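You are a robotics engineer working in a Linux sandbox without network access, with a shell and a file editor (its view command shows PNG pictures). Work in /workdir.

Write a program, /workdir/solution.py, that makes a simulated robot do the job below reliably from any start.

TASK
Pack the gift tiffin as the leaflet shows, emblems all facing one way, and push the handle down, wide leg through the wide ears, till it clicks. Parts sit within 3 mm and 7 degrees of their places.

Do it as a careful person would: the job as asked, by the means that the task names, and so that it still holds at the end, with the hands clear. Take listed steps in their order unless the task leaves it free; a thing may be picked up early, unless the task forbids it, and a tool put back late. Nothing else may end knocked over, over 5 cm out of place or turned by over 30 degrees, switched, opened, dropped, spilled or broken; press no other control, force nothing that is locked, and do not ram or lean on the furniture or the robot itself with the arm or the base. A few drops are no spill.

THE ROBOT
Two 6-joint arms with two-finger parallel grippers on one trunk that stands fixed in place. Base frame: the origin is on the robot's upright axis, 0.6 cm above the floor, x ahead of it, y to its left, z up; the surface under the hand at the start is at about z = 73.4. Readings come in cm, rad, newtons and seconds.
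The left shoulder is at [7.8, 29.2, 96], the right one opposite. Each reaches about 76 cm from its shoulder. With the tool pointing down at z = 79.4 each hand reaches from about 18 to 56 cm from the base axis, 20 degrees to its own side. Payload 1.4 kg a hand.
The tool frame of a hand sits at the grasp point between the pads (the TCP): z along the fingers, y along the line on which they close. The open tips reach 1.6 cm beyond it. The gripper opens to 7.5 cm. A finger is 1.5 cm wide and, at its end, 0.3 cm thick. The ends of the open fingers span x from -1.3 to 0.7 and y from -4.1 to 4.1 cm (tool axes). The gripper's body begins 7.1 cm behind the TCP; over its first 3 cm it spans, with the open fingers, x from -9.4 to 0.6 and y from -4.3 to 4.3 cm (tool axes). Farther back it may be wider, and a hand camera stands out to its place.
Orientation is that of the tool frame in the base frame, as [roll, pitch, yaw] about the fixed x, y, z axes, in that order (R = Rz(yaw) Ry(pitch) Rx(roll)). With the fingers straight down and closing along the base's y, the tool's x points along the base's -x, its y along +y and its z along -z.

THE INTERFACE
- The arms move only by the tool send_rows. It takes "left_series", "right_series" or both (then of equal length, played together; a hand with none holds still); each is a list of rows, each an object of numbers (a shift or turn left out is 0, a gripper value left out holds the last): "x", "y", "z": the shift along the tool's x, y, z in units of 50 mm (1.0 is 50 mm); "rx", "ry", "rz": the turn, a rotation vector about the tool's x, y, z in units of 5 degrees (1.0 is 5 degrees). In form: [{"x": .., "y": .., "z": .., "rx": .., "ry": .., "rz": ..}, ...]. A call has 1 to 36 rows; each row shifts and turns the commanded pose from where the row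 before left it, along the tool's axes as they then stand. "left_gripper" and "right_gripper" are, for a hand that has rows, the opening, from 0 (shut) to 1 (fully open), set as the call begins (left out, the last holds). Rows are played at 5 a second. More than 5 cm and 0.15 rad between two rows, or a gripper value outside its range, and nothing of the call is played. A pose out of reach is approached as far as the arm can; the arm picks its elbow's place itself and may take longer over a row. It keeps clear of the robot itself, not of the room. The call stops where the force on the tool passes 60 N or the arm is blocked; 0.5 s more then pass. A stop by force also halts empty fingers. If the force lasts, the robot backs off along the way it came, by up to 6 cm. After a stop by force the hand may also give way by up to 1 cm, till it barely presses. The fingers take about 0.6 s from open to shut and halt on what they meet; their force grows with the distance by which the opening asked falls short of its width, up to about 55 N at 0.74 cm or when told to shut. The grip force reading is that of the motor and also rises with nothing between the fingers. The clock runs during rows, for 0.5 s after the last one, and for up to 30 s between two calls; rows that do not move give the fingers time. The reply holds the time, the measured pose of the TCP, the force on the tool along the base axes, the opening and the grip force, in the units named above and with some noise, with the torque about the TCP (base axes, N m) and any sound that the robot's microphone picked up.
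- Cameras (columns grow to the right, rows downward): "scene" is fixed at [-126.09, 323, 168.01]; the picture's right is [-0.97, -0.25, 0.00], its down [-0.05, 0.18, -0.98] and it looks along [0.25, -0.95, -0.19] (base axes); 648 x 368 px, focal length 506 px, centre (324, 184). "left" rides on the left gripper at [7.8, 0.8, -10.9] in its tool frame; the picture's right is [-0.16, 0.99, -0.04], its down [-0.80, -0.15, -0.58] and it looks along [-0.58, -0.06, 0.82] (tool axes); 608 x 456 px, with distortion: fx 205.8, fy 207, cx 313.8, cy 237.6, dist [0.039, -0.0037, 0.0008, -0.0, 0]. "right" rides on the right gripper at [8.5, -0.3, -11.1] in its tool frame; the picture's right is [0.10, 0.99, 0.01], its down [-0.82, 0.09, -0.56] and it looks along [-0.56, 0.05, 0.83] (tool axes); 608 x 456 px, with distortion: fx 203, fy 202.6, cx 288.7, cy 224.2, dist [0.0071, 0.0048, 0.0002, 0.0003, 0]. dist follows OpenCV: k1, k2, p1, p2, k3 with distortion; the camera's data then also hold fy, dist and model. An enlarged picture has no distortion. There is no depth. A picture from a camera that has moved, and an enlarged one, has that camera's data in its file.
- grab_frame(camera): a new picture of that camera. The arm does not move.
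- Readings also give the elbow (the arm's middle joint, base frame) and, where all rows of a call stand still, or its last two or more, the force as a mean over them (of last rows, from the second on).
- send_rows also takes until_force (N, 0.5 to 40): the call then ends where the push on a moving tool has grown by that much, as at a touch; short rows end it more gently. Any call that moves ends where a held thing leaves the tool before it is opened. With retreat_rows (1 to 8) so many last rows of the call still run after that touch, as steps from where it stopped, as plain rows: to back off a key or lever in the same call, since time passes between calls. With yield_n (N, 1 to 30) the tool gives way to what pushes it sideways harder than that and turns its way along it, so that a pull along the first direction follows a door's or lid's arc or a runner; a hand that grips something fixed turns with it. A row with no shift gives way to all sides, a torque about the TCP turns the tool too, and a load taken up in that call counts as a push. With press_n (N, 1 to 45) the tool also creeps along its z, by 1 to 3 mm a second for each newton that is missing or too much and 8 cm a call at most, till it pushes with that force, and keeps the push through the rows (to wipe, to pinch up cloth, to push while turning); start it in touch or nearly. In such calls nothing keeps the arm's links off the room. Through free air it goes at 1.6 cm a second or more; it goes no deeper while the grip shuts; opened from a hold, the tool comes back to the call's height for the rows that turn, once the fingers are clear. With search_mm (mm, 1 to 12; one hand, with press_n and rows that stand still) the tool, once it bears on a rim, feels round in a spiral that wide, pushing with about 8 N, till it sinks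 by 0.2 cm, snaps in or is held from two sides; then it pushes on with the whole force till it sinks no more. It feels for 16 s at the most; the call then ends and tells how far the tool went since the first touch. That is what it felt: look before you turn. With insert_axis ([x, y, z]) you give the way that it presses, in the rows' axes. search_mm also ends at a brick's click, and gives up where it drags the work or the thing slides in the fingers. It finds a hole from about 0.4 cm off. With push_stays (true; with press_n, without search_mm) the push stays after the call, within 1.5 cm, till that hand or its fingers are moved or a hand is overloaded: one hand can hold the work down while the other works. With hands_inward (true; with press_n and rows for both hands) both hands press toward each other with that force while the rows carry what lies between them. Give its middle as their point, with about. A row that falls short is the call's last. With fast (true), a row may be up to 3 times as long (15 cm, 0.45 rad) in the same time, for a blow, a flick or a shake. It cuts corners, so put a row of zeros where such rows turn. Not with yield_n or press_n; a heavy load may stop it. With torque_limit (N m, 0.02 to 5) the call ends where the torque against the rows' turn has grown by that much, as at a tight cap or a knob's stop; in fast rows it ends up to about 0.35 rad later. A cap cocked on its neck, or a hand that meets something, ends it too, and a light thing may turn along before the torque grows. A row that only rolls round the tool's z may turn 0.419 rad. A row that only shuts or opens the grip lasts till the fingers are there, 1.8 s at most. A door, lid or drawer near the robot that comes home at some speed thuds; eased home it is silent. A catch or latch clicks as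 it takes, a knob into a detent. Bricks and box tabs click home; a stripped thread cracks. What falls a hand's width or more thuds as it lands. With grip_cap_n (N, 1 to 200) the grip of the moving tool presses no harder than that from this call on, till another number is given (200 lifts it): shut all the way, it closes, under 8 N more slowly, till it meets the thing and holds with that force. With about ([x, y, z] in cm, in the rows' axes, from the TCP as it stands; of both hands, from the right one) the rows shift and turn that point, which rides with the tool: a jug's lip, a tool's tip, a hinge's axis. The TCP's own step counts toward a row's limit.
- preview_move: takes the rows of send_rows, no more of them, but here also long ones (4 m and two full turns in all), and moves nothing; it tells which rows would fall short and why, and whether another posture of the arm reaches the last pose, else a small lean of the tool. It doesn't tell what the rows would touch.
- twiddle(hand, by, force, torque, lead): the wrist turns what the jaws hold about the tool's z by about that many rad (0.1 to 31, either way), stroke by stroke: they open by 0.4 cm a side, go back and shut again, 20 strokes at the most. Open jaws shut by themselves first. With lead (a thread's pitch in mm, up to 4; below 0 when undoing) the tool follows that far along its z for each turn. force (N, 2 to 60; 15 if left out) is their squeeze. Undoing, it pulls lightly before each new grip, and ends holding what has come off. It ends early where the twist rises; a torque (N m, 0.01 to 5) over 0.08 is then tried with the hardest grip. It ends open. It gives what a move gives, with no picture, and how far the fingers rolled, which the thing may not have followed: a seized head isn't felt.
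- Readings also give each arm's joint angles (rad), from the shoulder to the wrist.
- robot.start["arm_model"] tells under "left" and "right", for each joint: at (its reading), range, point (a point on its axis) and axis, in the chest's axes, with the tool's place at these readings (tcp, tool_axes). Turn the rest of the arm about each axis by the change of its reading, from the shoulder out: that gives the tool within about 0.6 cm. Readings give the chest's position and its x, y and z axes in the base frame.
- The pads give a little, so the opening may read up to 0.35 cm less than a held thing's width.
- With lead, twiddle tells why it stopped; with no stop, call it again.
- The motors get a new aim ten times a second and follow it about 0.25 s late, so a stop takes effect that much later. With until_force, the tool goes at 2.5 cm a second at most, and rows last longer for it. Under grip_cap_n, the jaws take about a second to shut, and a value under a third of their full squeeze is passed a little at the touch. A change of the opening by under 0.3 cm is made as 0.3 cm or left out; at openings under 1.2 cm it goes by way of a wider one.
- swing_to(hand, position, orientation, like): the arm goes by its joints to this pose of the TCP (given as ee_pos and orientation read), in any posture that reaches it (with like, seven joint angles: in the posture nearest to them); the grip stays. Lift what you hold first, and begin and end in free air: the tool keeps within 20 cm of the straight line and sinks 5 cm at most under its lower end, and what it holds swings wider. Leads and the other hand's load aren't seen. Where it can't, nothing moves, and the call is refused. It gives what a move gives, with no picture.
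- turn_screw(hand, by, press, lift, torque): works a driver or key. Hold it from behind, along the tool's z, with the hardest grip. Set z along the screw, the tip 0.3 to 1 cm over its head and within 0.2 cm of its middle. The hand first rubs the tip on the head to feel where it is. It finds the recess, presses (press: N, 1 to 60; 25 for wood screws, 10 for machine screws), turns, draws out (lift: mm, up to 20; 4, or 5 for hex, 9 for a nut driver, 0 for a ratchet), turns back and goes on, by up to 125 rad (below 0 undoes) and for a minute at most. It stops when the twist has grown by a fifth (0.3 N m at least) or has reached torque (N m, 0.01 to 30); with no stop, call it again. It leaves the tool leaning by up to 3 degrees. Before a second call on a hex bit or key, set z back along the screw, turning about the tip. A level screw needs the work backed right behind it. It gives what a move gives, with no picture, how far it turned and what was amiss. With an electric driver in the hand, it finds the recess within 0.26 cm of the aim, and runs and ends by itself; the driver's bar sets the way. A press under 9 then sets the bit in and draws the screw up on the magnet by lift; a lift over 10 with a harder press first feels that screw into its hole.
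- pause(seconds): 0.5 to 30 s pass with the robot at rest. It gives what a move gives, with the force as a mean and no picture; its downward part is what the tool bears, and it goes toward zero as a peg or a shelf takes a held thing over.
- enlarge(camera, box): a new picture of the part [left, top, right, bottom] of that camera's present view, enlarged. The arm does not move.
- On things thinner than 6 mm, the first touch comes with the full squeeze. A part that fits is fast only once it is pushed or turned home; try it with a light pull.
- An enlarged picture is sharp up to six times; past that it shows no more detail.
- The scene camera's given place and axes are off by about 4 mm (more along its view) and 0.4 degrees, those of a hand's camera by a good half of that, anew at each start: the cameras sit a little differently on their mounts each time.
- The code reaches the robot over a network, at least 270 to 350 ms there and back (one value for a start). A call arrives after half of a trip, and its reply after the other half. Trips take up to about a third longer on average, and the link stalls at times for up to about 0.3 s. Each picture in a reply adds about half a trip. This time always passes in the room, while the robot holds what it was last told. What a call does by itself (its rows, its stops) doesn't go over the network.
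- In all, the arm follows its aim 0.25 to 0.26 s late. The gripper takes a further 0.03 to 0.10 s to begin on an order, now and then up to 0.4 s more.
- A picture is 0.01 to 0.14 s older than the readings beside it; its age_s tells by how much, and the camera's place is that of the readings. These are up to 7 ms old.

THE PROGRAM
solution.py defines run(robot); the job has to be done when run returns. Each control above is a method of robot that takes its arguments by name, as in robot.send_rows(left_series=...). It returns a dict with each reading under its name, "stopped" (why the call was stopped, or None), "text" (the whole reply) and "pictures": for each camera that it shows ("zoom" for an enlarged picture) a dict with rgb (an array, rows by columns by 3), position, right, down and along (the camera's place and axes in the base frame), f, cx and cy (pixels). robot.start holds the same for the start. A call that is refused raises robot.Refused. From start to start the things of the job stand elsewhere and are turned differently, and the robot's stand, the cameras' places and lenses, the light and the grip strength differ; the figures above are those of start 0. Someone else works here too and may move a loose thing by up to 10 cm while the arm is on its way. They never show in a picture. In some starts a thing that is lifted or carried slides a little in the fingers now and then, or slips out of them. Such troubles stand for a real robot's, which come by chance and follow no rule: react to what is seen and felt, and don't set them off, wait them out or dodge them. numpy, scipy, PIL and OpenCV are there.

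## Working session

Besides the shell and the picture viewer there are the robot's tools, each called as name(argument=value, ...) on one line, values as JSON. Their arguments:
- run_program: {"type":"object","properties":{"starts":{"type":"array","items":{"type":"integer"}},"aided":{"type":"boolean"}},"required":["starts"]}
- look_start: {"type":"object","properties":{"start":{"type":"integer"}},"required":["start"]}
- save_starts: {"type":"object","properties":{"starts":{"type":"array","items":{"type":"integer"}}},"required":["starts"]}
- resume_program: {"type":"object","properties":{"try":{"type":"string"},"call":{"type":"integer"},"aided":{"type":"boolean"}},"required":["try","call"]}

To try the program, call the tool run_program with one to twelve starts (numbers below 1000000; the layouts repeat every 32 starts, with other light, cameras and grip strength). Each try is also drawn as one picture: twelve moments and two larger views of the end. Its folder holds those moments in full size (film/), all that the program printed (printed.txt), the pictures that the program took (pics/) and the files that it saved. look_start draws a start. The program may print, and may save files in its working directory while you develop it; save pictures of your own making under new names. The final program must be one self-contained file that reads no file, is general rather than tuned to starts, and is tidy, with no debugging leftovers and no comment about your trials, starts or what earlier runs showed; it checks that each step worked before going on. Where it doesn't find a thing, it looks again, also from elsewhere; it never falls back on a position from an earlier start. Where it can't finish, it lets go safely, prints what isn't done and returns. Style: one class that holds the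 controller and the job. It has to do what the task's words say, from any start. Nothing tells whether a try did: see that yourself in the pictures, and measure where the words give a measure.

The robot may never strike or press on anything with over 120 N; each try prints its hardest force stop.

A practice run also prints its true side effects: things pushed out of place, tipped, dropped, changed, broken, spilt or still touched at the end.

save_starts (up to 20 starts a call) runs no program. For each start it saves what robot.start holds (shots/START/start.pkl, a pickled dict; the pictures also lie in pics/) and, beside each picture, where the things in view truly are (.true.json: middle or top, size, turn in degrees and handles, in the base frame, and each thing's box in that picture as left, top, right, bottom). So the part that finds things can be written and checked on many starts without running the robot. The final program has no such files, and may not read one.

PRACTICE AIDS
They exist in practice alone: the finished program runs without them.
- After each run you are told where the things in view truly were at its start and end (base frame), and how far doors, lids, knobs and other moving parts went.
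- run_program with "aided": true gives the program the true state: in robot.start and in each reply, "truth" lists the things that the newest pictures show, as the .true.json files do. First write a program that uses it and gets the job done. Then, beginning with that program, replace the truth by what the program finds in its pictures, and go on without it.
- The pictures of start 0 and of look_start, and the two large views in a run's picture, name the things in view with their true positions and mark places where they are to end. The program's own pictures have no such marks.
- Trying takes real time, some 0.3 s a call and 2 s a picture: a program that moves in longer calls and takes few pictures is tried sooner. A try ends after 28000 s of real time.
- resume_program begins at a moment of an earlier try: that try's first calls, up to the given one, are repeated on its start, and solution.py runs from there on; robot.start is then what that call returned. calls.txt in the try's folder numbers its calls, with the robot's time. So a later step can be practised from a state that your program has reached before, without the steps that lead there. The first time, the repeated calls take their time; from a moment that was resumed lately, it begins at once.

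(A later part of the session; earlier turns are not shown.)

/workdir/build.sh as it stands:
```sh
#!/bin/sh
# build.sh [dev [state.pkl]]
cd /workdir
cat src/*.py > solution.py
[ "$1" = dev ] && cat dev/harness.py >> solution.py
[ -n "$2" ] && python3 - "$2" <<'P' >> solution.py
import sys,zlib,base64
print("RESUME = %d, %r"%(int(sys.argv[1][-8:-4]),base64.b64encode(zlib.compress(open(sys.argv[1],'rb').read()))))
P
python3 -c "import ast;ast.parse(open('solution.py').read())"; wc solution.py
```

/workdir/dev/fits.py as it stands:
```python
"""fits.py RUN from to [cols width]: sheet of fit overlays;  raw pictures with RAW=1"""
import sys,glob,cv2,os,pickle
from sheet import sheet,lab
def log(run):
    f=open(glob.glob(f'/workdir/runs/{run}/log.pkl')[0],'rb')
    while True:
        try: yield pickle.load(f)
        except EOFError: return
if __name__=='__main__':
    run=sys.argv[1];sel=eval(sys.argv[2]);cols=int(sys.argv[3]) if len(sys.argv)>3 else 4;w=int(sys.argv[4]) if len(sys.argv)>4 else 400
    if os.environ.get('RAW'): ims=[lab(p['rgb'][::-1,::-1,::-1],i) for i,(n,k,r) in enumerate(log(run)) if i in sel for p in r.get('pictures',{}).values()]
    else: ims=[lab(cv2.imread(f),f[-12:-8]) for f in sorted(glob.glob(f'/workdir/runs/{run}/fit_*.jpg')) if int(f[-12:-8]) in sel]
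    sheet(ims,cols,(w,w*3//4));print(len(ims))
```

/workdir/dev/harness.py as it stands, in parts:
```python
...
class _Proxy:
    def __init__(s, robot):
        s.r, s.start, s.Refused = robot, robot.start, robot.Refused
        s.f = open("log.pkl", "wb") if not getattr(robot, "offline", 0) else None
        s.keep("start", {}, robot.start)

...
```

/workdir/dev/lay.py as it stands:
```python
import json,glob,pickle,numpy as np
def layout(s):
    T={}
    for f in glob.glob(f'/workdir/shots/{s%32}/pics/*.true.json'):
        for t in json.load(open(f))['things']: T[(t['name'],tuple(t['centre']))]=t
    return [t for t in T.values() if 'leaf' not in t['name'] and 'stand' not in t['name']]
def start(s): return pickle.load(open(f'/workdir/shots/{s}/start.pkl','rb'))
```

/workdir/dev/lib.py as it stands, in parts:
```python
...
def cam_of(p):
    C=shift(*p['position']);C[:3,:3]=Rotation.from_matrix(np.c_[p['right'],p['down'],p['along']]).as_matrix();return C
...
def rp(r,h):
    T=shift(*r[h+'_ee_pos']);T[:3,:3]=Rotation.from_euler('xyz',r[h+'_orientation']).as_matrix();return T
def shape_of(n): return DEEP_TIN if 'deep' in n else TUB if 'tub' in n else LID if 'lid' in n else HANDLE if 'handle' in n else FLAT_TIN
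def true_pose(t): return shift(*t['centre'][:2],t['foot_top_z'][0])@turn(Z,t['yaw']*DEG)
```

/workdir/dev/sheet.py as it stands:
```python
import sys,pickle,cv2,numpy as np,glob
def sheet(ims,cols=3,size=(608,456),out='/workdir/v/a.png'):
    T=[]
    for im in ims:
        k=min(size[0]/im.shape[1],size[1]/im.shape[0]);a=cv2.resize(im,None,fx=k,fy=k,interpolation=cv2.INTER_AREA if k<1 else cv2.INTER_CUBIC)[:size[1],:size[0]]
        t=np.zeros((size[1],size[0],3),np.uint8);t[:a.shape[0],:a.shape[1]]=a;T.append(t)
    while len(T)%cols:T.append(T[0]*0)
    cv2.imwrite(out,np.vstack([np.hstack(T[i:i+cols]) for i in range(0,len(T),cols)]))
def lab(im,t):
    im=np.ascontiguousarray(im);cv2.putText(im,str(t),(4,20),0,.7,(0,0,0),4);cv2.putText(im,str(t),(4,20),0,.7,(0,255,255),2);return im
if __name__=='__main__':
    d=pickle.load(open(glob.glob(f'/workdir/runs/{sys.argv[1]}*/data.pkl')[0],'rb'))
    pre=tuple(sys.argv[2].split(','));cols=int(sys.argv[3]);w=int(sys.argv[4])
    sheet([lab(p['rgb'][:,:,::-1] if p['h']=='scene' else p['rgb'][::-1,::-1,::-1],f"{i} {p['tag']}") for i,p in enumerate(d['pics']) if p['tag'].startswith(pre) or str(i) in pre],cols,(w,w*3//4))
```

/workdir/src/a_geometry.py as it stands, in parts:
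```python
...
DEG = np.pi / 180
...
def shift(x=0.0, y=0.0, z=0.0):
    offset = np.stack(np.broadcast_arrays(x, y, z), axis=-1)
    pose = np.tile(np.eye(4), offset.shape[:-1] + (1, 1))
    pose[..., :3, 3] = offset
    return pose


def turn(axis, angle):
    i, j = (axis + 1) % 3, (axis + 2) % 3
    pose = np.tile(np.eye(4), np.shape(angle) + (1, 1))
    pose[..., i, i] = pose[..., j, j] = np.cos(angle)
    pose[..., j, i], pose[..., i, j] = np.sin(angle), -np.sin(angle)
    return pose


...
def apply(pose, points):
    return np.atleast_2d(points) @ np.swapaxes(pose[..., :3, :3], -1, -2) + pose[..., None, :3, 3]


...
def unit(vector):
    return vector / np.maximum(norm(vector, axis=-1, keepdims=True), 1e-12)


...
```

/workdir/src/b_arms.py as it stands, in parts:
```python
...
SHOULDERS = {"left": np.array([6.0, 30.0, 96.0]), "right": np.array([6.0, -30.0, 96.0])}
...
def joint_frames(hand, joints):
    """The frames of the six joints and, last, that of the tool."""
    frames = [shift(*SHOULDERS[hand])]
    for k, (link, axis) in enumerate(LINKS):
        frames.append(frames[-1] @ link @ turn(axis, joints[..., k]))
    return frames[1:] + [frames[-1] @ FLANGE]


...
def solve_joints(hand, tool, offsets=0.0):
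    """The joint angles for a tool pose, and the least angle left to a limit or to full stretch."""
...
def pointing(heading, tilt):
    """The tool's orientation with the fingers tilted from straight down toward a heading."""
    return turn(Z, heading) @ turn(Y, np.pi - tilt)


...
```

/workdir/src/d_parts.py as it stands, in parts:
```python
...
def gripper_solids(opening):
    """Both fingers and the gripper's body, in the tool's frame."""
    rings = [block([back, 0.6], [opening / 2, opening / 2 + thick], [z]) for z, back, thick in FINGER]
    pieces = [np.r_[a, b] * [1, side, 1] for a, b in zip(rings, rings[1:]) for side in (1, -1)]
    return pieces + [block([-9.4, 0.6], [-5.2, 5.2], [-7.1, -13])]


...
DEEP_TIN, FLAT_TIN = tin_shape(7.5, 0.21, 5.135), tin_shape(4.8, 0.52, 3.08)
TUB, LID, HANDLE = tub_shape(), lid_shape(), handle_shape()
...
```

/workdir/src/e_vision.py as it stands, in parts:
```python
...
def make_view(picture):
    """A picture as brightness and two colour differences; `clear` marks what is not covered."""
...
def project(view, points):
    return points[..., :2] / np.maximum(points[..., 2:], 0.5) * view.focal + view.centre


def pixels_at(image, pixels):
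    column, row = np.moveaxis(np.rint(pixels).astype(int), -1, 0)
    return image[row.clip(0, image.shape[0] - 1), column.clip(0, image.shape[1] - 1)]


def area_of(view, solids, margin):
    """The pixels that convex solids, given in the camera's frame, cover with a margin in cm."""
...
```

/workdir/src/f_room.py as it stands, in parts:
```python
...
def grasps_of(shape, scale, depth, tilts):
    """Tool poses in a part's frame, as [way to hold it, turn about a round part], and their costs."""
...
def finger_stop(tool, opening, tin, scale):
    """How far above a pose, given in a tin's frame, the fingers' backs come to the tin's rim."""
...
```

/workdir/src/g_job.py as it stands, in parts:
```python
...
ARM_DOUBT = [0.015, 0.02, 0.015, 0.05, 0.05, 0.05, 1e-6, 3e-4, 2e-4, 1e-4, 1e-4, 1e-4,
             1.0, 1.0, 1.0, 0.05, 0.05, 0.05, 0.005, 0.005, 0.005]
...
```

View /workdir/v/a.png

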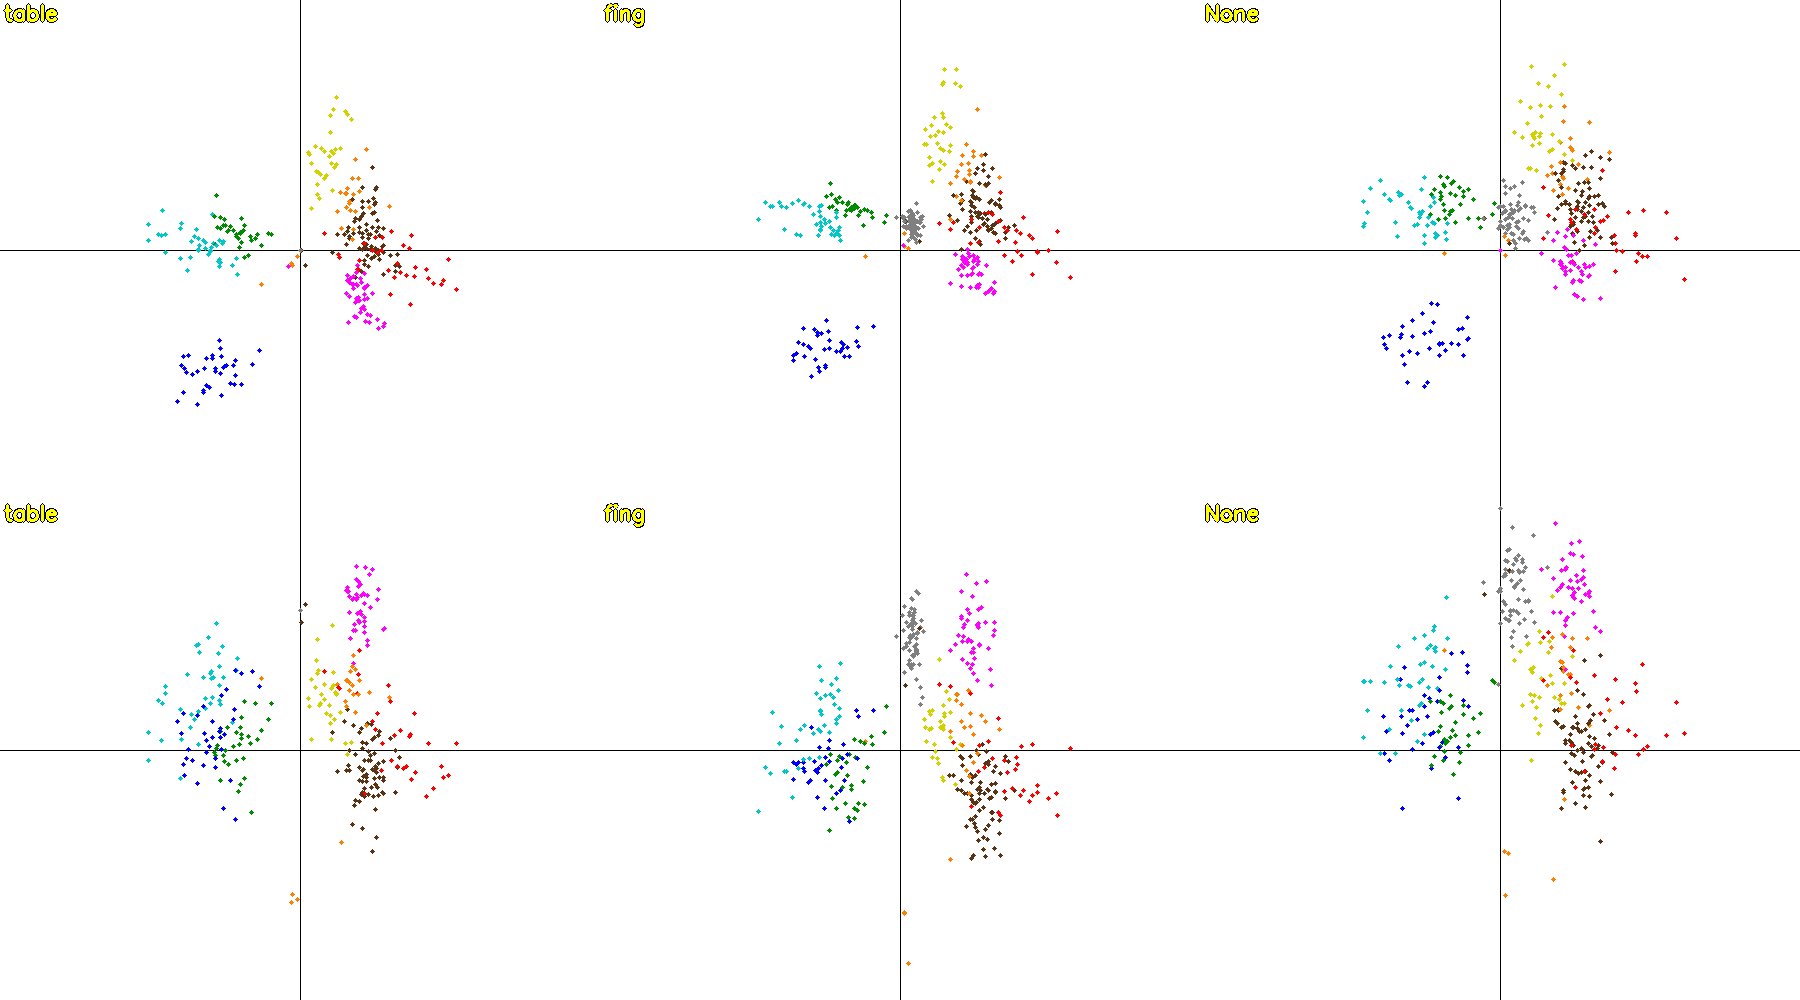

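```bash
cd /workdir; ls runs/016_start2 | tr '\n' ' '; ls runs/016_start2/pics | head -12 | tr '\n' ' '; ls runs/016_start0/pics | wc -l;  ls runs/016_start0 | wc -l; ls -la runs/0{07,12}*/data.pkl; cat runs/016_start2/pics/005*.json | head -c 600; head -8 runs/016_start2/calls.txt
```

```text
calls.txt film film.png fit_0001_001.jpg fit_0002_002.jpg fit_0006_003.jpg fit_0007_004.jpg fit_0008_005.jpg fit_0009_006.jpg fit_0011_007.jpg fit_0013_008.jpg fit_0015_009.jpg fit_0017_010.jpg fit_0018_011.jpg fit_0021_012.jpg fit_0023_013.jpg fit_0025_014.jpg fit_0040_015.jpg pics printed.txt solution.py 000_left.json 000_left.png 000_right.json 000_right.png 000_scene.json 000_scene.png 001_zoom.json 001_zoom.png 002_zoom.json 002_zoom.png 006_zoom.json 006_zoom.png 140
85
-rw-r--r-- 1 agent agent 127256614 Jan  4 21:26 runs/007_start1/data.pkl
-rw-r--r-- 1 agent agent 128913216 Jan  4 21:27 runs/007_start8/data.pkl
-rw-r--r-- 1 agent agent  15794163 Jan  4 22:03 runs/012_start1/data.pkl
1 0.3 s enlarge
2 0.9 s enlarge
3 4.8 s send_rows
4 7.6 s send_rows
5 8.0 s enlarge
6 10.8 s enlarge
7 11.8 s enlarge
8 13.0 s enlargecat: 'runs/016_start2/pics/005*.json': No such file or directory
```

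```bash
cd /workdir; sed -i 's/ if not getattr(robot, "offline", 0) else None/ if "offline" not in vars(robot) else None/' dev/harness.py; ls runs/016_start2/pics/*.png | xargs -n1 basename | tr '\n' ' '; cd dev; python3 - <<'E'
from sheet import *
fs=sorted(glob.glob('../runs/016_start2/pics/*zoom.png'))
sheet([lab(cv2.imread(fs[i])[::-1,::-1],i) for i in (2,8,11,4,9,12)],3,(608,456))
E
```

```text
000_left.png 000_right.png 000_scene.png 001_zoom.png 002_zoom.png 006_zoom.png 007_zoom.png 008_zoom.png 009_zoom.png 011_zoom.png 014_zoom.png 015_zoom.png 016_zoom.png 019_zoom.png 020_zoom.png 021_zoom.png 022_zoom.png 027_zoom.png 028_zoom.png 029_zoom.png 032_zoom.png 033_zoom.png 036_zoom.png 039_zoom.png 044_zoom.png 047_zoom.png 050_zoom.png 053_zoom.png 054_zoom.png 
```

View /workdir/v/a.png

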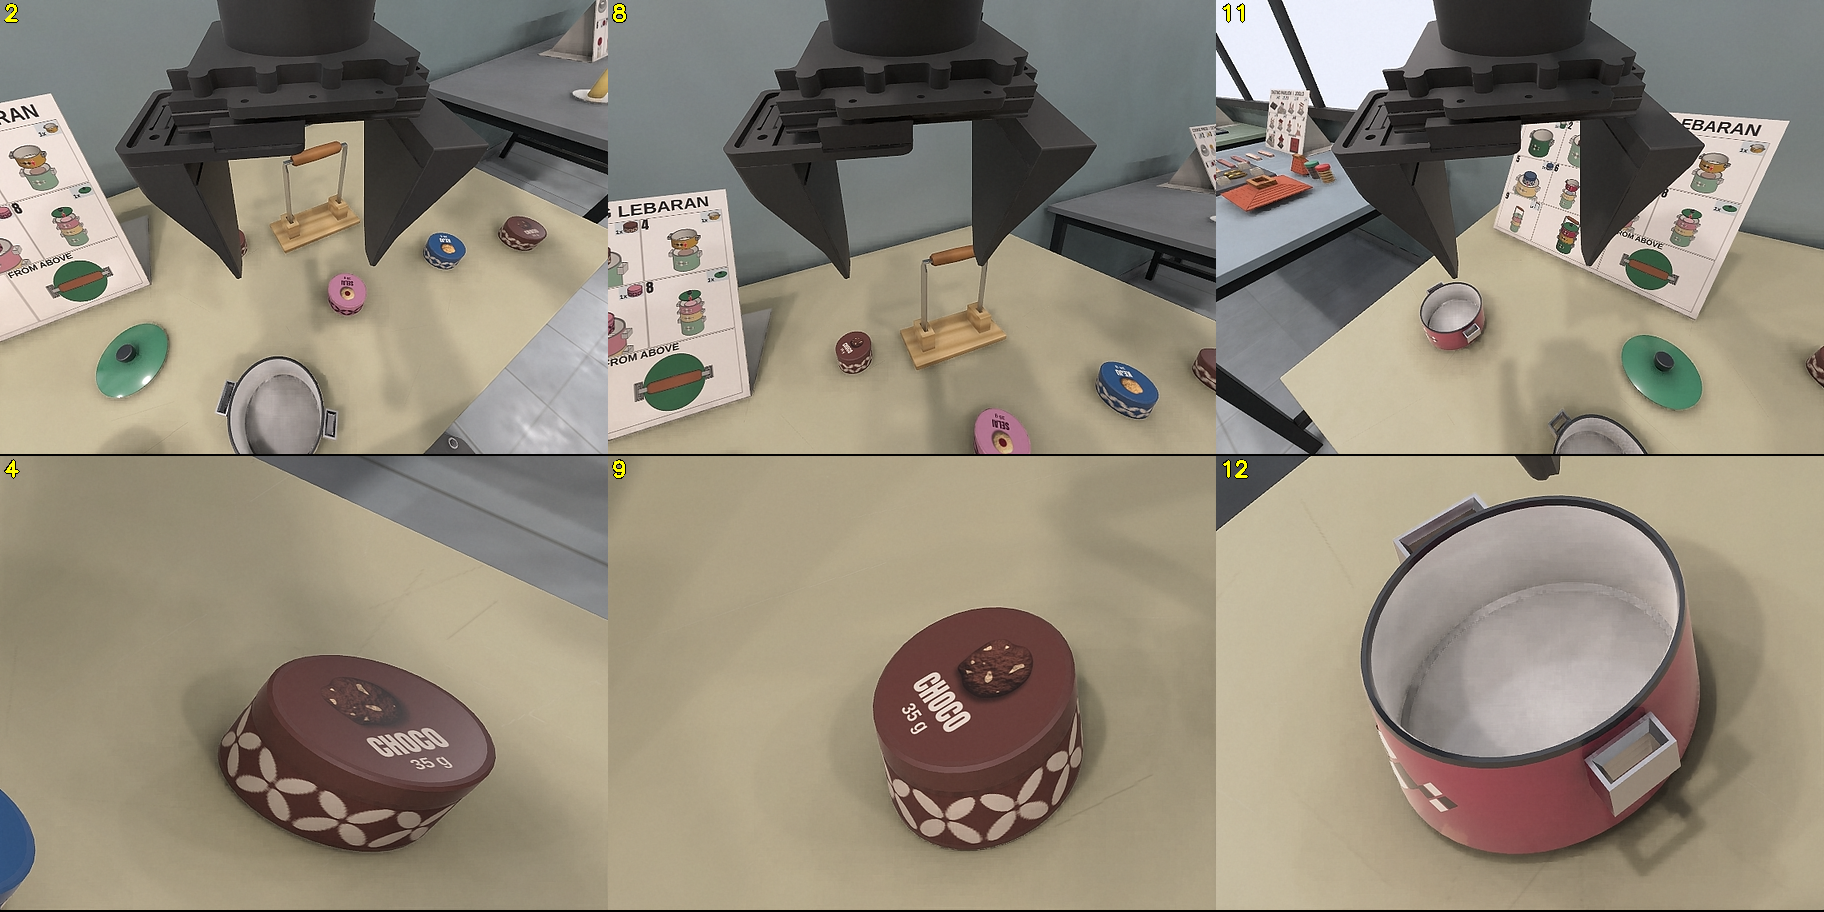

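```bash
cd /workdir; awk '($1>=66&&$1<=76)||($1>=130&&$1<=137)||($1>=207&&$1<=215)' runs/016_start0/printed.txt | grep "   \. " | cut -c1-120; cd dev; python3 fits.py 016_start0 "[63,67,78,129,223]" 4 450; python3 - <<'E'
from lib import *
for tilt in (10,14,17,20,23,26,30):
  g=grasps_of(TUB,.99,.65,[tilt])[0][0,0]
  print(tilt,g[:3,3],[round(finger_stop(shift(dx,0,.44)@g,5.49*.99+.3,DEEP_TIN,.99),2) for dx in (-.4,-.2,0,.2,.4)],round(finger_stop(shift(0,0,.44)@g,5.28,DEEP_TIN,.99),2))
E
```

```text
  66  125      . [-0.11 0.04 -0.33 0.37 0.44 0.15] z87.1 F [-5 3 1] w5.28
  68  128      . [-0.06 0.09 -0.19 0.27 0.19 0.18] z85.5 F [1 -0 3] w5.28
  69  130      . [-0.06 0.04 -0.14 0.27 0.20 0.07] z84.0 F [1 -0 3] w5.28
  70  131      . [0.09 -0.04 0.02 0.27 0.21 0.07] z82.5 F [-2 1 1] w5.28
  71  133      . [-0.02 -0.00 0.02 0.27 0.21 0.01] z81.0 F [-0 1 3] w5.28
  72  135      . [0.01 0.05 -0.05 0.27 0.22 0.07] z79.9 F [0 0 2] w5.28
  73  136      . [-0.00 -0.03 0.02 0.28 0.22 0.01] z79.9 F [-2 -0 3] w5.28
  75  140      . [-0.10 0.03 0.46 0.43 0.58 0.11] z81.4 F [-0 -0 -5] w5.70
  76  142      . [-0.24 0.08 0.49 0.43 0.56 0.11] z86.4 F [1 -1 -3] w5.70
 130  271      . [-0.09 -0.06 -0.41 -0.08 0.16 0.27] z85.5 F [2 -1 1] w0.34
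 131  273      . [-0.08 -0.01 -0.13 -0.01 0.30 0.22] z85.5 F [0 -1 1] w0.34
 132  275      . [0.02 0.01 0.05 -0.00 0.30 0.33] z85.5 F [0 0 1] w0.34
 133  276      . [0.02 -0.02 -0.06 -0.02 0.35 0.31] z85.0 F [-0 0 1] w0.34
 134  277      . [0.08 0.00 -0.08 0.17 0.13 0.30] z84.6 F [-0 -0 3] w0.34
 136  281      . [-0.16 0.19 0.44 0.47 0.49 0.18] z86.1 F [1 -0 -3] w1.56
 137  283      . [-0.24 0.18 0.44 0.43 0.58 0.13] z91.1 F [-1 0 -4] w1.56
 207  432      . [0.01 -0.06 -0.16 -0.37 0.17 -0.04] z93.2 F [0 1 2] w5.24
 208  434      . [0.00 -0.01 -0.07 -0.33 0.14 -0.13] z91.7 F [0 1 3] w5.24
 209  436      . [0.05 -0.03 -0.03 -0.33 0.15 -0.13] z90.2 F [-0 -0 2] w5.24
 210  438      . [0.18 -0.08 -0.12 -0.53 -0.19 -0.13] z88.7 F [2 -1 9] w5.24
 211  439      . [0.03 -0.01 -0.11 -0.47 -0.10 -0.13] z88.7 F [-5 4 6] w5.24
 212  441      . [0.02 0.01 -0.07 -0.45 -0.05 -0.13] z88.7 F [-4 4 7] w5.24
 213  442      . [-0.06 0.06 -0.19 -0.33 0.15 -0.13] z88.5 F [-3 2 13] w5.24
 215  446      . [-0.38 0.31 0.59 -0.14 0.29 -0.26] z89.9 F [0 1 -3] w6.04
8
10 [-0.335  0.     3.899] [np.float64(1.17), np.float64(1.15), np.float64(1.32), np.float64(1.49), np.float64(1.77)] 0.97
14 [-0.421  0.     3.917] [np.float64(1.42), np.float64(1.22), np.float64(1.08), np.float64(1.13), np.float64(1.31)] 0.59
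17 [-0.485  0.     3.925] [np.float64(1.61), np.float64(1.42), np.float64(1.28), np.float64(1.08), np.float64(1.0)] 0.8
20 [-0.547  0.     3.928] [np.float64(1.81), np.float64(1.62), np.float64(1.43), np.float64(1.29), np.float64(1.1)] 1.01
23 [-0.608  0.     3.926] [np.float64(2.0), np.float64(1.82), np.float64(1.64), np.float64(1.45), np.float64(1.31)] 1.22
26 [-0.667  0.     3.92 ] [np.float64(2.16), np.float64(1.98), np.float64(1.8), np.float64(1.67), np.float64(1.49)] 1.44
30 [-0.743  0.     3.905] [np.float64(2.38), np.float64(2.21), np.float64(2.04), np.float64(1.91), np.float64(1.73)] 1.73
```

View /workdir/v/a.png

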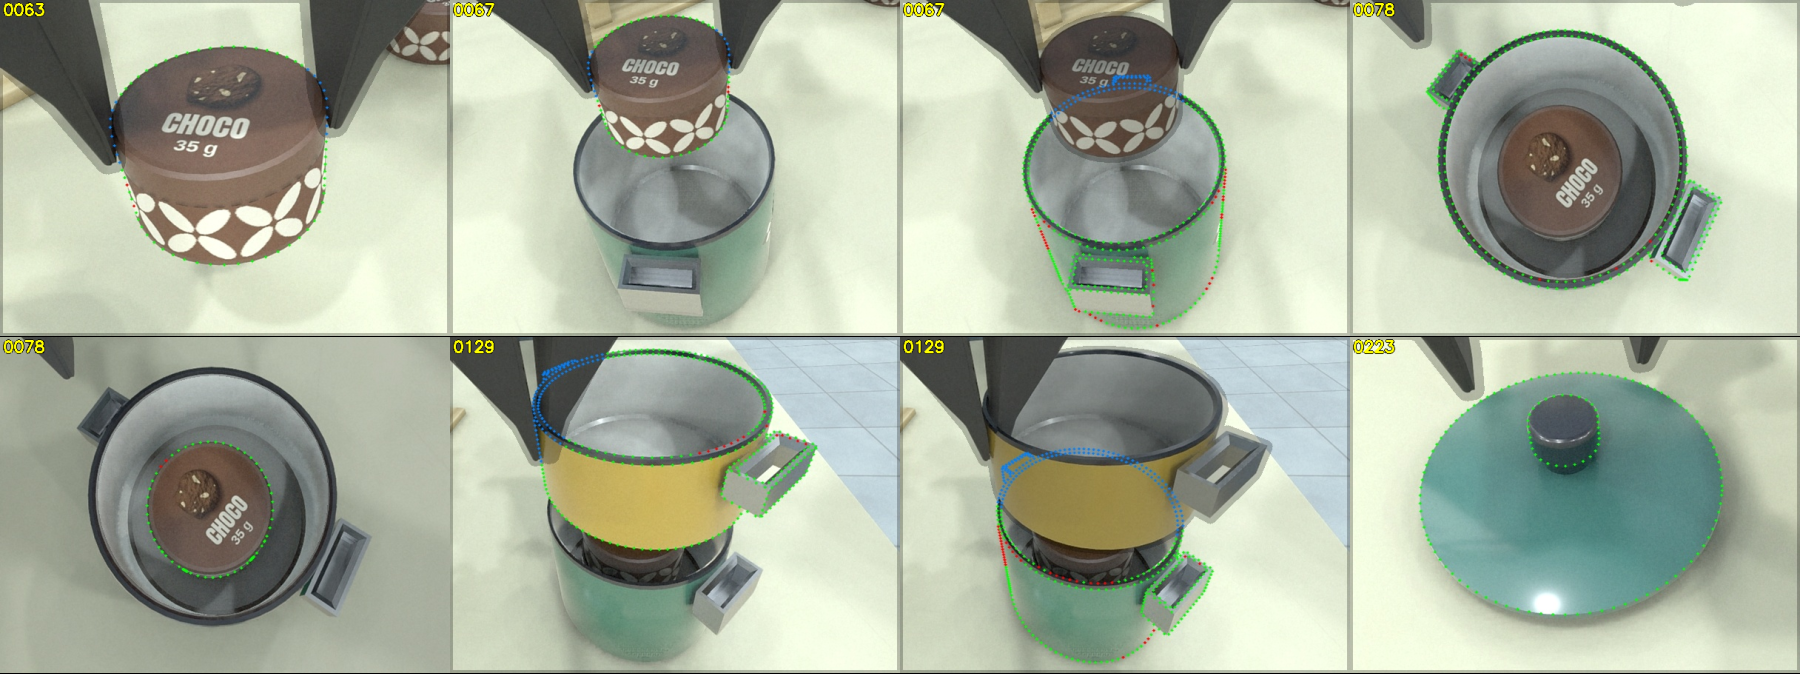

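```bash
cd /workdir; cat > solution.py <<'E'
def run(robot):
    def show(tag):
        t=robot.grab_frame(camera="left")["truth"]
        print(tag,[(x['name'][:5],x['centre'],x['tilt']) for x in t if 'deep' in x['name'] or 'choco' in x['name']])
    def go(n,**k):
        r=robot.send_rows(left_series=[{"x":0.}]*n,**k);print(k,r['left_gripper_width'],r['left_grasp_force'],r['left_ee_pos'],r['left_ft_force'],r.get('heard'))
    show('before')
    go(2)
    go(3,grip_cap_n=6,left_gripper=0.)
    go(3,grip_cap_n=3,left_gripper=0.)
    go(3,grip_cap_n=1.5,left_gripper=0.)
    show('light')
    go(3,grip_cap_n=1,left_gripper=0.)
    show('lighter')
    go(3,left_gripper=5.72/7.5)
    show('open')
E
```

```text
(no output)
```

resume_program(try="016_start0", call=73, aided=true)

```text
start 0: the program ran to its end; ended at 147 s after 10 calls; force stops 0; side effects: the hand isn't clear of tiffin low; picture: runs/017_start0/film.png
truly, at the start (base frame, cm): deep tiffin tin middle [44.9, 11.5, 77.2], turned -83.0 degrees; choco cookie tub middle [45.3, -6.3, 75.0], turned -150.0 degrees; choco cookie tub middle [48.6, -25.1, 75.0], turned -126.0 degrees; yellow tiffin tin middle [52.6, 61.6, 75.8], turned 147.0 degrees; cheese cookie tub middle [62.3, 20.3, 75.0], turned -90.0 degrees; red tiffin tin middle [37.1, 44.8, 75.8], turned 34.0 degrees; jam cookie tub middle [38.2, 28.2, 75.0], turned -88.0 degrees; tiffin lid middle [53.4, 41.3, 74.9], turned -103.0 degrees; tiffin handle middle [66.5, -5.1, 82.6], turned -94.0 degrees
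truly, at the end (base frame, cm): deep tiffin tin middle [42.3, 8.0, 77.2], turned -43.0 degrees; choco cookie tub middle [42.6, 8.0, 75.4], turned -142.0 degrees; choco cookie tub middle [48.6, -25.1, 75.0], turned -126.0 degrees; yellow tiffin tin middle [52.6, 61.6, 75.8], turned 147.0 degrees; cheese cookie tub middle [62.3, 20.3, 75.0], turned -90.0 degrees; red tiffin tin middle [37.1, 44.8, 75.8], turned 34.0 degrees; jam cookie tub middle [38.2, 28.2, 75.0], turned -88.0 degrees; tiffin lid middle [53.4, 41.3, 74.9], turned -103.0 degrees; tiffin handle middle [66.5, -5.1, 82.6], turned -94.0 degrees; handle stand middle [66.8, -5.1, 75.4], turned -94.0 degrees
before [('deep ', [42.5, 8.0, 77.2], 0), ('choco', [42.5, 8.1, 77.1], 1), ('choco', [48.6, -25.1, 75.0], 0)]
{} 5.28 16.5 [41.78, 7.56, 80.03] [-0.4, -0.4, 2.2] None
{'grip_cap_n': 6, 'left_gripper': 0.0} 5.36 7.6 [41.72, 7.62, 79.89] [1.8, -1.6, 0.3] None
{'grip_cap_n': 3, 'left_gripper': 0.0} 5.36 6.3 [41.91, 7.43, 79.99] [-6.3, 2.9, 0.8] None
{'grip_cap_n': 1.5, 'left_gripper': 0.0} 5.36 5.8 [41.87, 7.55, 79.96] [1.4, -1.7, 0.3] None
light [('deep ', [42.4, 8.0, 77.2], 0), ('choco', [42.6, 8.0, 77.0], 1), ('choco', [48.6, -25.1, 75.0], 0)]
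{'grip_cap_n': 1, 'left_gripper': 0.0} 5.36 4.9 [41.83, 7.5, 79.95] [-0.5, -0.7, 1.1] None
lighter [('deep ', [42.4, 8.0, 77.2], 0), ('choco', [42.6, 8.0, 77.0], 1), ('choco', [48.6, -25.1, 75.0], 0)]
{'left_gripper': 0.7626666666666666} 5.66 0.1 [41.98, 7.42, 80.05] [-0.4, -0.1, 1.8] None
open [('deep ', [42.3, 8.0, 77.2], 0), ('choco', [42.6, 8.0, 75.4], 0), ('choco', [48.6, -25.1, 75.0], 0)]
```

```bash
cd /workdir; cat > solution.py <<'E'
import numpy as np
def run(robot):
    np.set_printoptions(precision=2,suppress=True,linewidth=200)
    robot.send_rows(left_series=[{"z":-.3,"x":-.11}]*5+[{"x":0.}]*3)
    def many(tag,rows,**k):
        P=np.array([robot.send_rows(left_series=rows,**k)['left_ee_pos'] for _ in range(9)])
        print(tag,P.mean(0),P.std(0),(P-P.mean(0))[:,0])
    z={"x":0.}
    many('zero3',[z]*3)
    many('zero3 grip',[z]*3,left_gripper=0.)
    many('zero1 grip',[z],left_gripper=0.)
    many('zero8 grip',[z]*8,left_gripper=0.)
    many('zero3 cap',[z]*3,grip_cap_n=20)
    many('tiny1',[{"x":1e-4}]+[z]*2)
    many('tiny6',[{"x":1e-4}]*6+[z]*2)
    many('small',[{"x":.01},{"x":-.01}]+[z]*2)
    many('rot',[{"rx":.01},{"rx":-.01}]+[z]*2)
    many('small until',[{"x":.01},{"x":-.01}]+[z]*2,until_force=30)
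    many('zero3',[z]*3)
E
```

```text
(no output)
```

resume_program(try="016_start0", call=73)

```text
start 0: the program ran to its end; ended at 302 s after 100 calls; force stops 0; side effects: tiffin choco1 is still touched; picture: runs/018_start0/film.png
truly, at the start (base frame, cm): deep tiffin tin middle [44.9, 11.5, 77.2], turned -83.0 degrees; choco cookie tub middle [45.3, -6.3, 75.0], turned -150.0 degrees; choco cookie tub middle [48.6, -25.1, 75.0], turned -126.0 degrees; yellow tiffin tin middle [52.6, 61.6, 75.8], turned 147.0 degrees; cheese cookie tub middle [62.3, 20.3, 75.0], turned -90.0 degrees; red tiffin tin middle [37.1, 44.8, 75.8], turned 34.0 degrees; jam cookie tub middle [38.2, 28.2, 75.0], turned -88.0 degrees; tiffin lid middle [53.4, 41.3, 74.9], turned -103.0 degrees; tiffin handle middle [66.5, -5.1, 82.6], turned -94.0 degrees
truly, at the end (base frame, cm): deep tiffin tin middle [42.5, 8.0, 77.2], turned -44.0 degrees; choco cookie tub middle [42.2, 8.2, 84.6], turned -142.0 degrees; choco cookie tub middle [48.6, -25.1, 75.0], turned -126.0 degrees; yellow tiffin tin middle [52.6, 61.6, 75.8], turned 147.0 degrees; cheese cookie tub middle [62.3, 20.3, 75.0], turned -90.0 degrees; red tiffin tin middle [37.1, 44.8, 75.8], turned 34.0 degrees; jam cookie tub middle [38.2, 28.2, 75.0], turned -88.0 degrees; tiffin lid middle [53.4, 41.3, 74.9], turned -103.0 degrees; tiffin handle middle [66.5, -5.1, 82.6], turned -94.0 degrees; handle stand middle [66.8, -5.1, 75.4], turned -94.0 degrees
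zero3 [41.38  7.61 87.61] [0. 0. 0.] [0. 0. 0. 0. 0. 0. 0. 0. 0.]
zero3 grip [41.38  7.61 87.61] [0. 0. 0.] [0. 0. 0. 0. 0. 0. 0. 0. 0.]
zero1 grip [41.38  7.61 87.61] [0. 0. 0.] [0. 0. 0. 0. 0. 0. 0. 0. 0.]
zero8 grip [41.38  7.61 87.61] [0. 0. 0.] [0. 0. 0. 0. 0. 0. 0. 0. 0.]
zero3 cap [41.38  7.61 87.61] [0. 0. 0.] [0. 0. 0. 0. 0. 0. 0. 0. 0.]
tiny1 [41.38  7.61 87.61] [0. 0. 0.] [0. 0. 0. 0. 0. 0. 0. 0. 0.]
tiny6 [41.38  7.6  87.62] [0. 0. 0.] [0. 0. 0. 0. 0. 0. 0. 0. 0.]
small [41.37  7.59 87.61] [0. 0. 0.] [0. 0. 0. 0. 0. 0. 0. 0. 0.]
rot [41.37  7.59 87.61] [0. 0. 0.] [0. 0. 0. 0. 0. 0. 0. 0. 0.]
small until [41.37  7.59 87.61] [0. 0. 0.] [0. 0. 0. 0. 0. 0. 0. 0. 0.]
zero3 [41.37  7.59 87.61] [0. 0. 0.] [0. 0. 0. 0. 0. 0. 0. 0. 0.]
```

```bash
cd /workdir; cat > solution.py <<'E'
import numpy as np
def run(robot):
    np.set_printoptions(precision=2,suppress=True,linewidth=200)
    robot.send_rows(left_series=[{"z":-.3,"x":-.11}]*5+[{"x":0.}]*3)
    def many(tag,calls):
        R=[robot.send_rows(left_series=rows,**k) if rows else robot.pause(seconds=.5) for rows,k in calls]
        P=np.array([r['left_ee_pos'] for r in R])-[41.38,7.61,87.61]
        print(tag,'\n x',P[:,0],'\n y',P[:,1],'\n z',P[:,2],'\n F',np.array([r['left_ft_force'][0] for r in R]))
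    z={"x":0.}
    many('caps',[([z]*3,dict(grip_cap_n=c,left_gripper=0.)) for c in (20,6,20,10,5,30,20,21,22)])
    many('1mm',[([{"z":.02*(-1)**i}]+[z]*3,{}) for i in range(10)])
    many('.2mm',[([{"z":.004*(-1)**i}]+[z]*3,{}) for i in range(10)])
    many('.5mm on',[([{"y":.01}]+[z]*3,{}) for i in range(10)])
    many('.5mm back',[([{"y":-.01}]+[z]*3,{}) for i in range(10)])
    many('1cm updown',[([{"z":-.2},{"z":.2}]+[z]*3,{}) for i in range(10)])
    many('decay',([([{"z":-.2},{"z":.2}],{})]+[(None,{})]*3)*3)
    many('slow',[([{"z":-.04}]*5+[{"z":.04}]*5+[z]*3,{}) for i in range(10)])
E
```

```text
(no output)
```

resume_program(try="016_start0", call=73)

```text
start 0: the program ran to its end; ended at 286 s after 82 calls; force stops 0; side effects: tiffin choco1 is still touched; picture: runs/019_start0/film.png
truly, at the start (base frame, cm): deep tiffin tin middle [44.9, 11.5, 77.2], turned -83.0 degrees; choco cookie tub middle [45.3, -6.3, 75.0], turned -150.0 degrees; choco cookie tub middle [48.6, -25.1, 75.0], turned -126.0 degrees; yellow tiffin tin middle [52.6, 61.6, 75.8], turned 147.0 degrees; cheese cookie tub middle [62.3, 20.3, 75.0], turned -90.0 degrees; red tiffin tin middle [37.1, 44.8, 75.8], turned 34.0 degrees; jam cookie tub middle [38.2, 28.2, 75.0], turned -88.0 degrees; tiffin lid middle [53.4, 41.3, 74.9], turned -103.0 degrees; tiffin handle middle [66.5, -5.1, 82.6], turned -94.0 degrees
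truly, at the end (base frame, cm): deep tiffin tin middle [42.5, 8.0, 77.2], turned -44.0 degrees; choco cookie tub middle [41.8, 8.3, 85.0], turned -142.0 degrees; choco cookie tub middle [48.6, -25.1, 75.0], turned -126.0 degrees; yellow tiffin tin middle [52.6, 61.6, 75.8], turned 147.0 degrees; cheese cookie tub middle [62.3, 20.3, 75.0], turned -90.0 degrees; red tiffin tin middle [37.1, 44.8, 75.8], turned 34.0 degrees; jam cookie tub middle [38.2, 28.2, 75.0], turned -88.0 degrees; tiffin lid middle [53.4, 41.3, 74.9], turned -103.0 degrees; tiffin handle middle [66.5, -5.1, 82.6], turned -94.0 degrees; handle stand middle [66.8, -5.1, 75.4], turned -94.0 degrees
caps 
 x [ 0.   -0.01 -0.01 -0.02 -0.01  0.   -0.01 -0.01 -0.01] 
 y [ 0.   -0.02 -0.03 -0.04 -0.04 -0.02 -0.04 -0.04 -0.04] 
 z [ 0.   -0.01 -0.01 -0.01  0.04  0.12  0.11  0.11  0.11] 
 F [2.7 2.3 1.9 2.2 0.9 6.  4.  3.5 3.3]
1mm 
 x [-0.01 -0.01 -0.01 -0.01 -0.06 -0.05 -0.03 -0.05 -0.03 -0.05] 
 y [-0.04 -0.04 -0.04 -0.04  0.01  0.01  0.04  0.01  0.04  0.01] 
 z [0.11 0.11 0.11 0.11 0.04 0.08 0.05 0.08 0.05 0.08] 
 F [3.7 3.6 3.3 4.2 4.4 4.1 1.  4.9 0.9 3.6]
.2mm 
 x [-0.05 -0.05 -0.05 -0.05 -0.05 -0.05 -0.05 -0.05 -0.05 -0.05] 
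 y [0.01 0.01 0.01 0.01 0.01 0.01 0.01 0.01 0.01 0.01] 
 z [0.08 0.08 0.08 0.08 0.08 0.08 0.08 0.08 0.08 0.08] 
 F [4.6 3.8 4.7 4.5 4.4 3.2 4.6 3.3 4.3 4.3]
.5mm on 
 x [-0.05  0.02  0.02  0.05  0.05  0.07  0.1   0.1   0.14  0.16] 
 y [0.01 0.07 0.07 0.13 0.13 0.19 0.22 0.22 0.29 0.33] 
 z [0.08 0.09 0.09 0.09 0.09 0.08 0.1  0.1  0.1  0.1 ] 
 F [4.2 4.6 3.8 3.6 3.3 4.6 5.2 4.5 2.9 3.4]
.5mm back 
 x [0.16 0.13 0.13 0.11 0.08 0.07 0.05 0.04 0.04 0.  ] 
 y [0.33 0.28 0.28 0.24 0.2  0.16 0.13 0.11 0.11 0.03] 
 z [0.1  0.08 0.08 0.11 0.11 0.08 0.1  0.08 0.08 0.11] 
 F [3.1 5.1 4.3 3.5 4.2 4.4 4.  4.5 5.3 3.5]
1cm updown 
 x [-0.14 -0.18 -0.21 -0.2  -0.28 -0.3  -0.28 -0.28 -0.31 -0.31] 
 y [0.1  0.14 0.12 0.14 0.12 0.12 0.13 0.14 0.12 0.11] 
 z [0.37 0.26 0.41 0.35 0.36 0.33 0.38 0.36 0.32 0.34] 
 F [-1.3 -5.6 -2.8 -3.1 -0.4 -4.4 -2.9  0.  -4.3 -3. ]
decay 
 x [-0.27 -0.28 -0.28 -0.28 -0.27 -0.27 -0.27 -0.27 -0.29 -0.3  -0.3  -0.3 ] 
 y [0.1  0.1  0.1  0.1  0.18 0.18 0.18 0.18 0.11 0.11 0.11 0.11] 
 z [0.36 0.31 0.31 0.31 0.25 0.24 0.24 0.24 0.31 0.29 0.29 0.29] 
 F [-5.4 -3.6 -2.8 -3.1 -3.7 -3.1 -3.2 -4.2 -3.7 -3.7 -3.7 -2.9]
slow 
 x [-0.28 -0.29 -0.3  -0.27 -0.3  -0.25 -0.27 -0.32 -0.29 -0.27] 
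 y [0.16 0.16 0.12 0.13 0.14 0.14 0.15 0.1  0.16 0.15] 
 z [0.31 0.34 0.28 0.31 0.31 0.32 0.33 0.26 0.32 0.33] 
 F [-3.3 -2.8 -3.5 -2.6 -4.1 -1.8 -2.2 -3.5 -3.7 -3.1]
```

```bash
cd /workdir
cd dev; cat > cover.py <<'E'
from lib import *
from lay import *
rng=np.random.default_rng(0)
def perch(h,heading,tilt,roll,out=28): return shift(*SHOULDERS[h]) @ turn(Z, heading) @ shift(out + 12 * tilt, 0, 3 + 6 * tilt) @ pointing(0, tilt)@shift(-4.4)@turn(Z,roll)@shift(4.4)
C=[(h,a,t,r) for h in SHOULDERS for a in range(-45,76,15) for t in (-5,5,15,25,35) for r in (-70,-35,0,35,70)]
C=[c for c in C if solve_joints(c[0],perch(c[0],*np.array(c[1:])*DEG))[1]>.1 and (c[0]=='left' or c[1]<50)]
rows=[];who=[];A=[]
for s in range(32):
    r=start(s);L=layout(s);cam={h:inv(rp(r,h))@cam_of(r['pictures'][h]) for h in SHOULDERS};V={}
    for h in cam:
        v=V[h]=make_view(r['pictures'][h]);v.clear&=1-area_of(v,[apply(inv(cam[h]),p) for p in gripper_solids(7.5)],.2)
        A.append([*cam[h][:3,3],np.arctan2(-cam[h][0,2],cam[h][2,2])/DEG,cam[h][1,2]/DEG,cam[h][0,0]/DEG,v.focal])
    for rep in range(3):
        off={h:rng.normal(size=6)*ARM_DOUBT[:6]*.7 for h in cam}
        K=np.array([joint_frames(c[0],solve_joints(c[0],perch(c[0],*np.array(c[1:])*DEG))[0]+off[c[0]])[-1]@cam[c[0]] for c in C]);left=np.array([c[0]=='left' for c in C])
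        for t in L:
            sh=shape_of(t['name']);P=shift(*rng.normal(size=2)*3*(rep>0))@true_pose(t);pts=apply(inv(K)@P,sh.points[::9][sh.points[::9,2]>(4 if sh is HANDLE else -1)])
            vis=np.where(left,*[pixels_at(V[h].clear,project(V[h],pts)).mean(1) for h in V])
            d=K[:,:3,3]-apply(P,sh.middle);ang=np.arccos(unit(d)[:,2])/DEG
            rows.append((vis>.85)&(norm(d,axis=1)<62)&((ang>24)|(sh.kind!='tin')));who.append((t['name'][:4],P[:2,3].round()))
M=np.array(rows);A=np.array(A);print(len(C),M.shape,'\n',A.mean(0),'\n',A.std(0),'\n',A.min(0),'\n',A.max(0))
for k in ('deep','yell','red ','choc','chee','jam ','tiff'):
    p=np.array([w[1] for w in who if w[0]==k]);print(k,p.min(0),p.max(0))
w=np.ones(len(M));n=np.zeros(len(M))
for i in range(11):
    j=(w@M).argmax();w[M[:,j]]*=.12;n+=M[:,j];print(C[j],M[:,j].mean().round(2),(n==0).sum(),(n<2).sum());M[:,j]=0
E
python3 cover.py
```

```text
400 (861, 400) 
 [  8.162   0.039 -10.814  37.626   0.102  -0.266 235.281] 
 [ 0.336  0.835  0.182  3.183  4.054  6.568 22.784] 
 [  7.442  -1.244 -11.115  32.491  -6.82  -11.183 195.6  ] 
 [  8.827   1.316 -10.472  42.747   7.281  10.488 283.2  ]
deep [ 21. -10.] [73. 47.]
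yell [19.  4.] [68. 76.]
red  [17. 16.] [63. 75.]
choc [ 16. -43.] [74. 36.]
chee [ 24. -34.] [69. 38.]
jam  [ 25. -33.] [66. 30.]
tiff [ 19. -35.] [73. 79.]
('left', -30, 15, -35) 0.62 326 861
('left', -15, -5, -35) 0.58 133 554
('left', 30, -5, 0) 0.4 67 399
('right', 45, 15, 35) 0.54 31 268
('left', 45, 15, 0) 0.24 19 169
('right', 0, 25, -70) 0.21 3 112
('left', -45, 35, -35) 0.46 1 66
('left', 15, 5, -35) 0.35 0 35
('left', 30, -5, 35) 0.41 0 16
('right', 15, 25, 35) 0.33 0 8
('left', 60, 15, 70) 0.23 0 4
```

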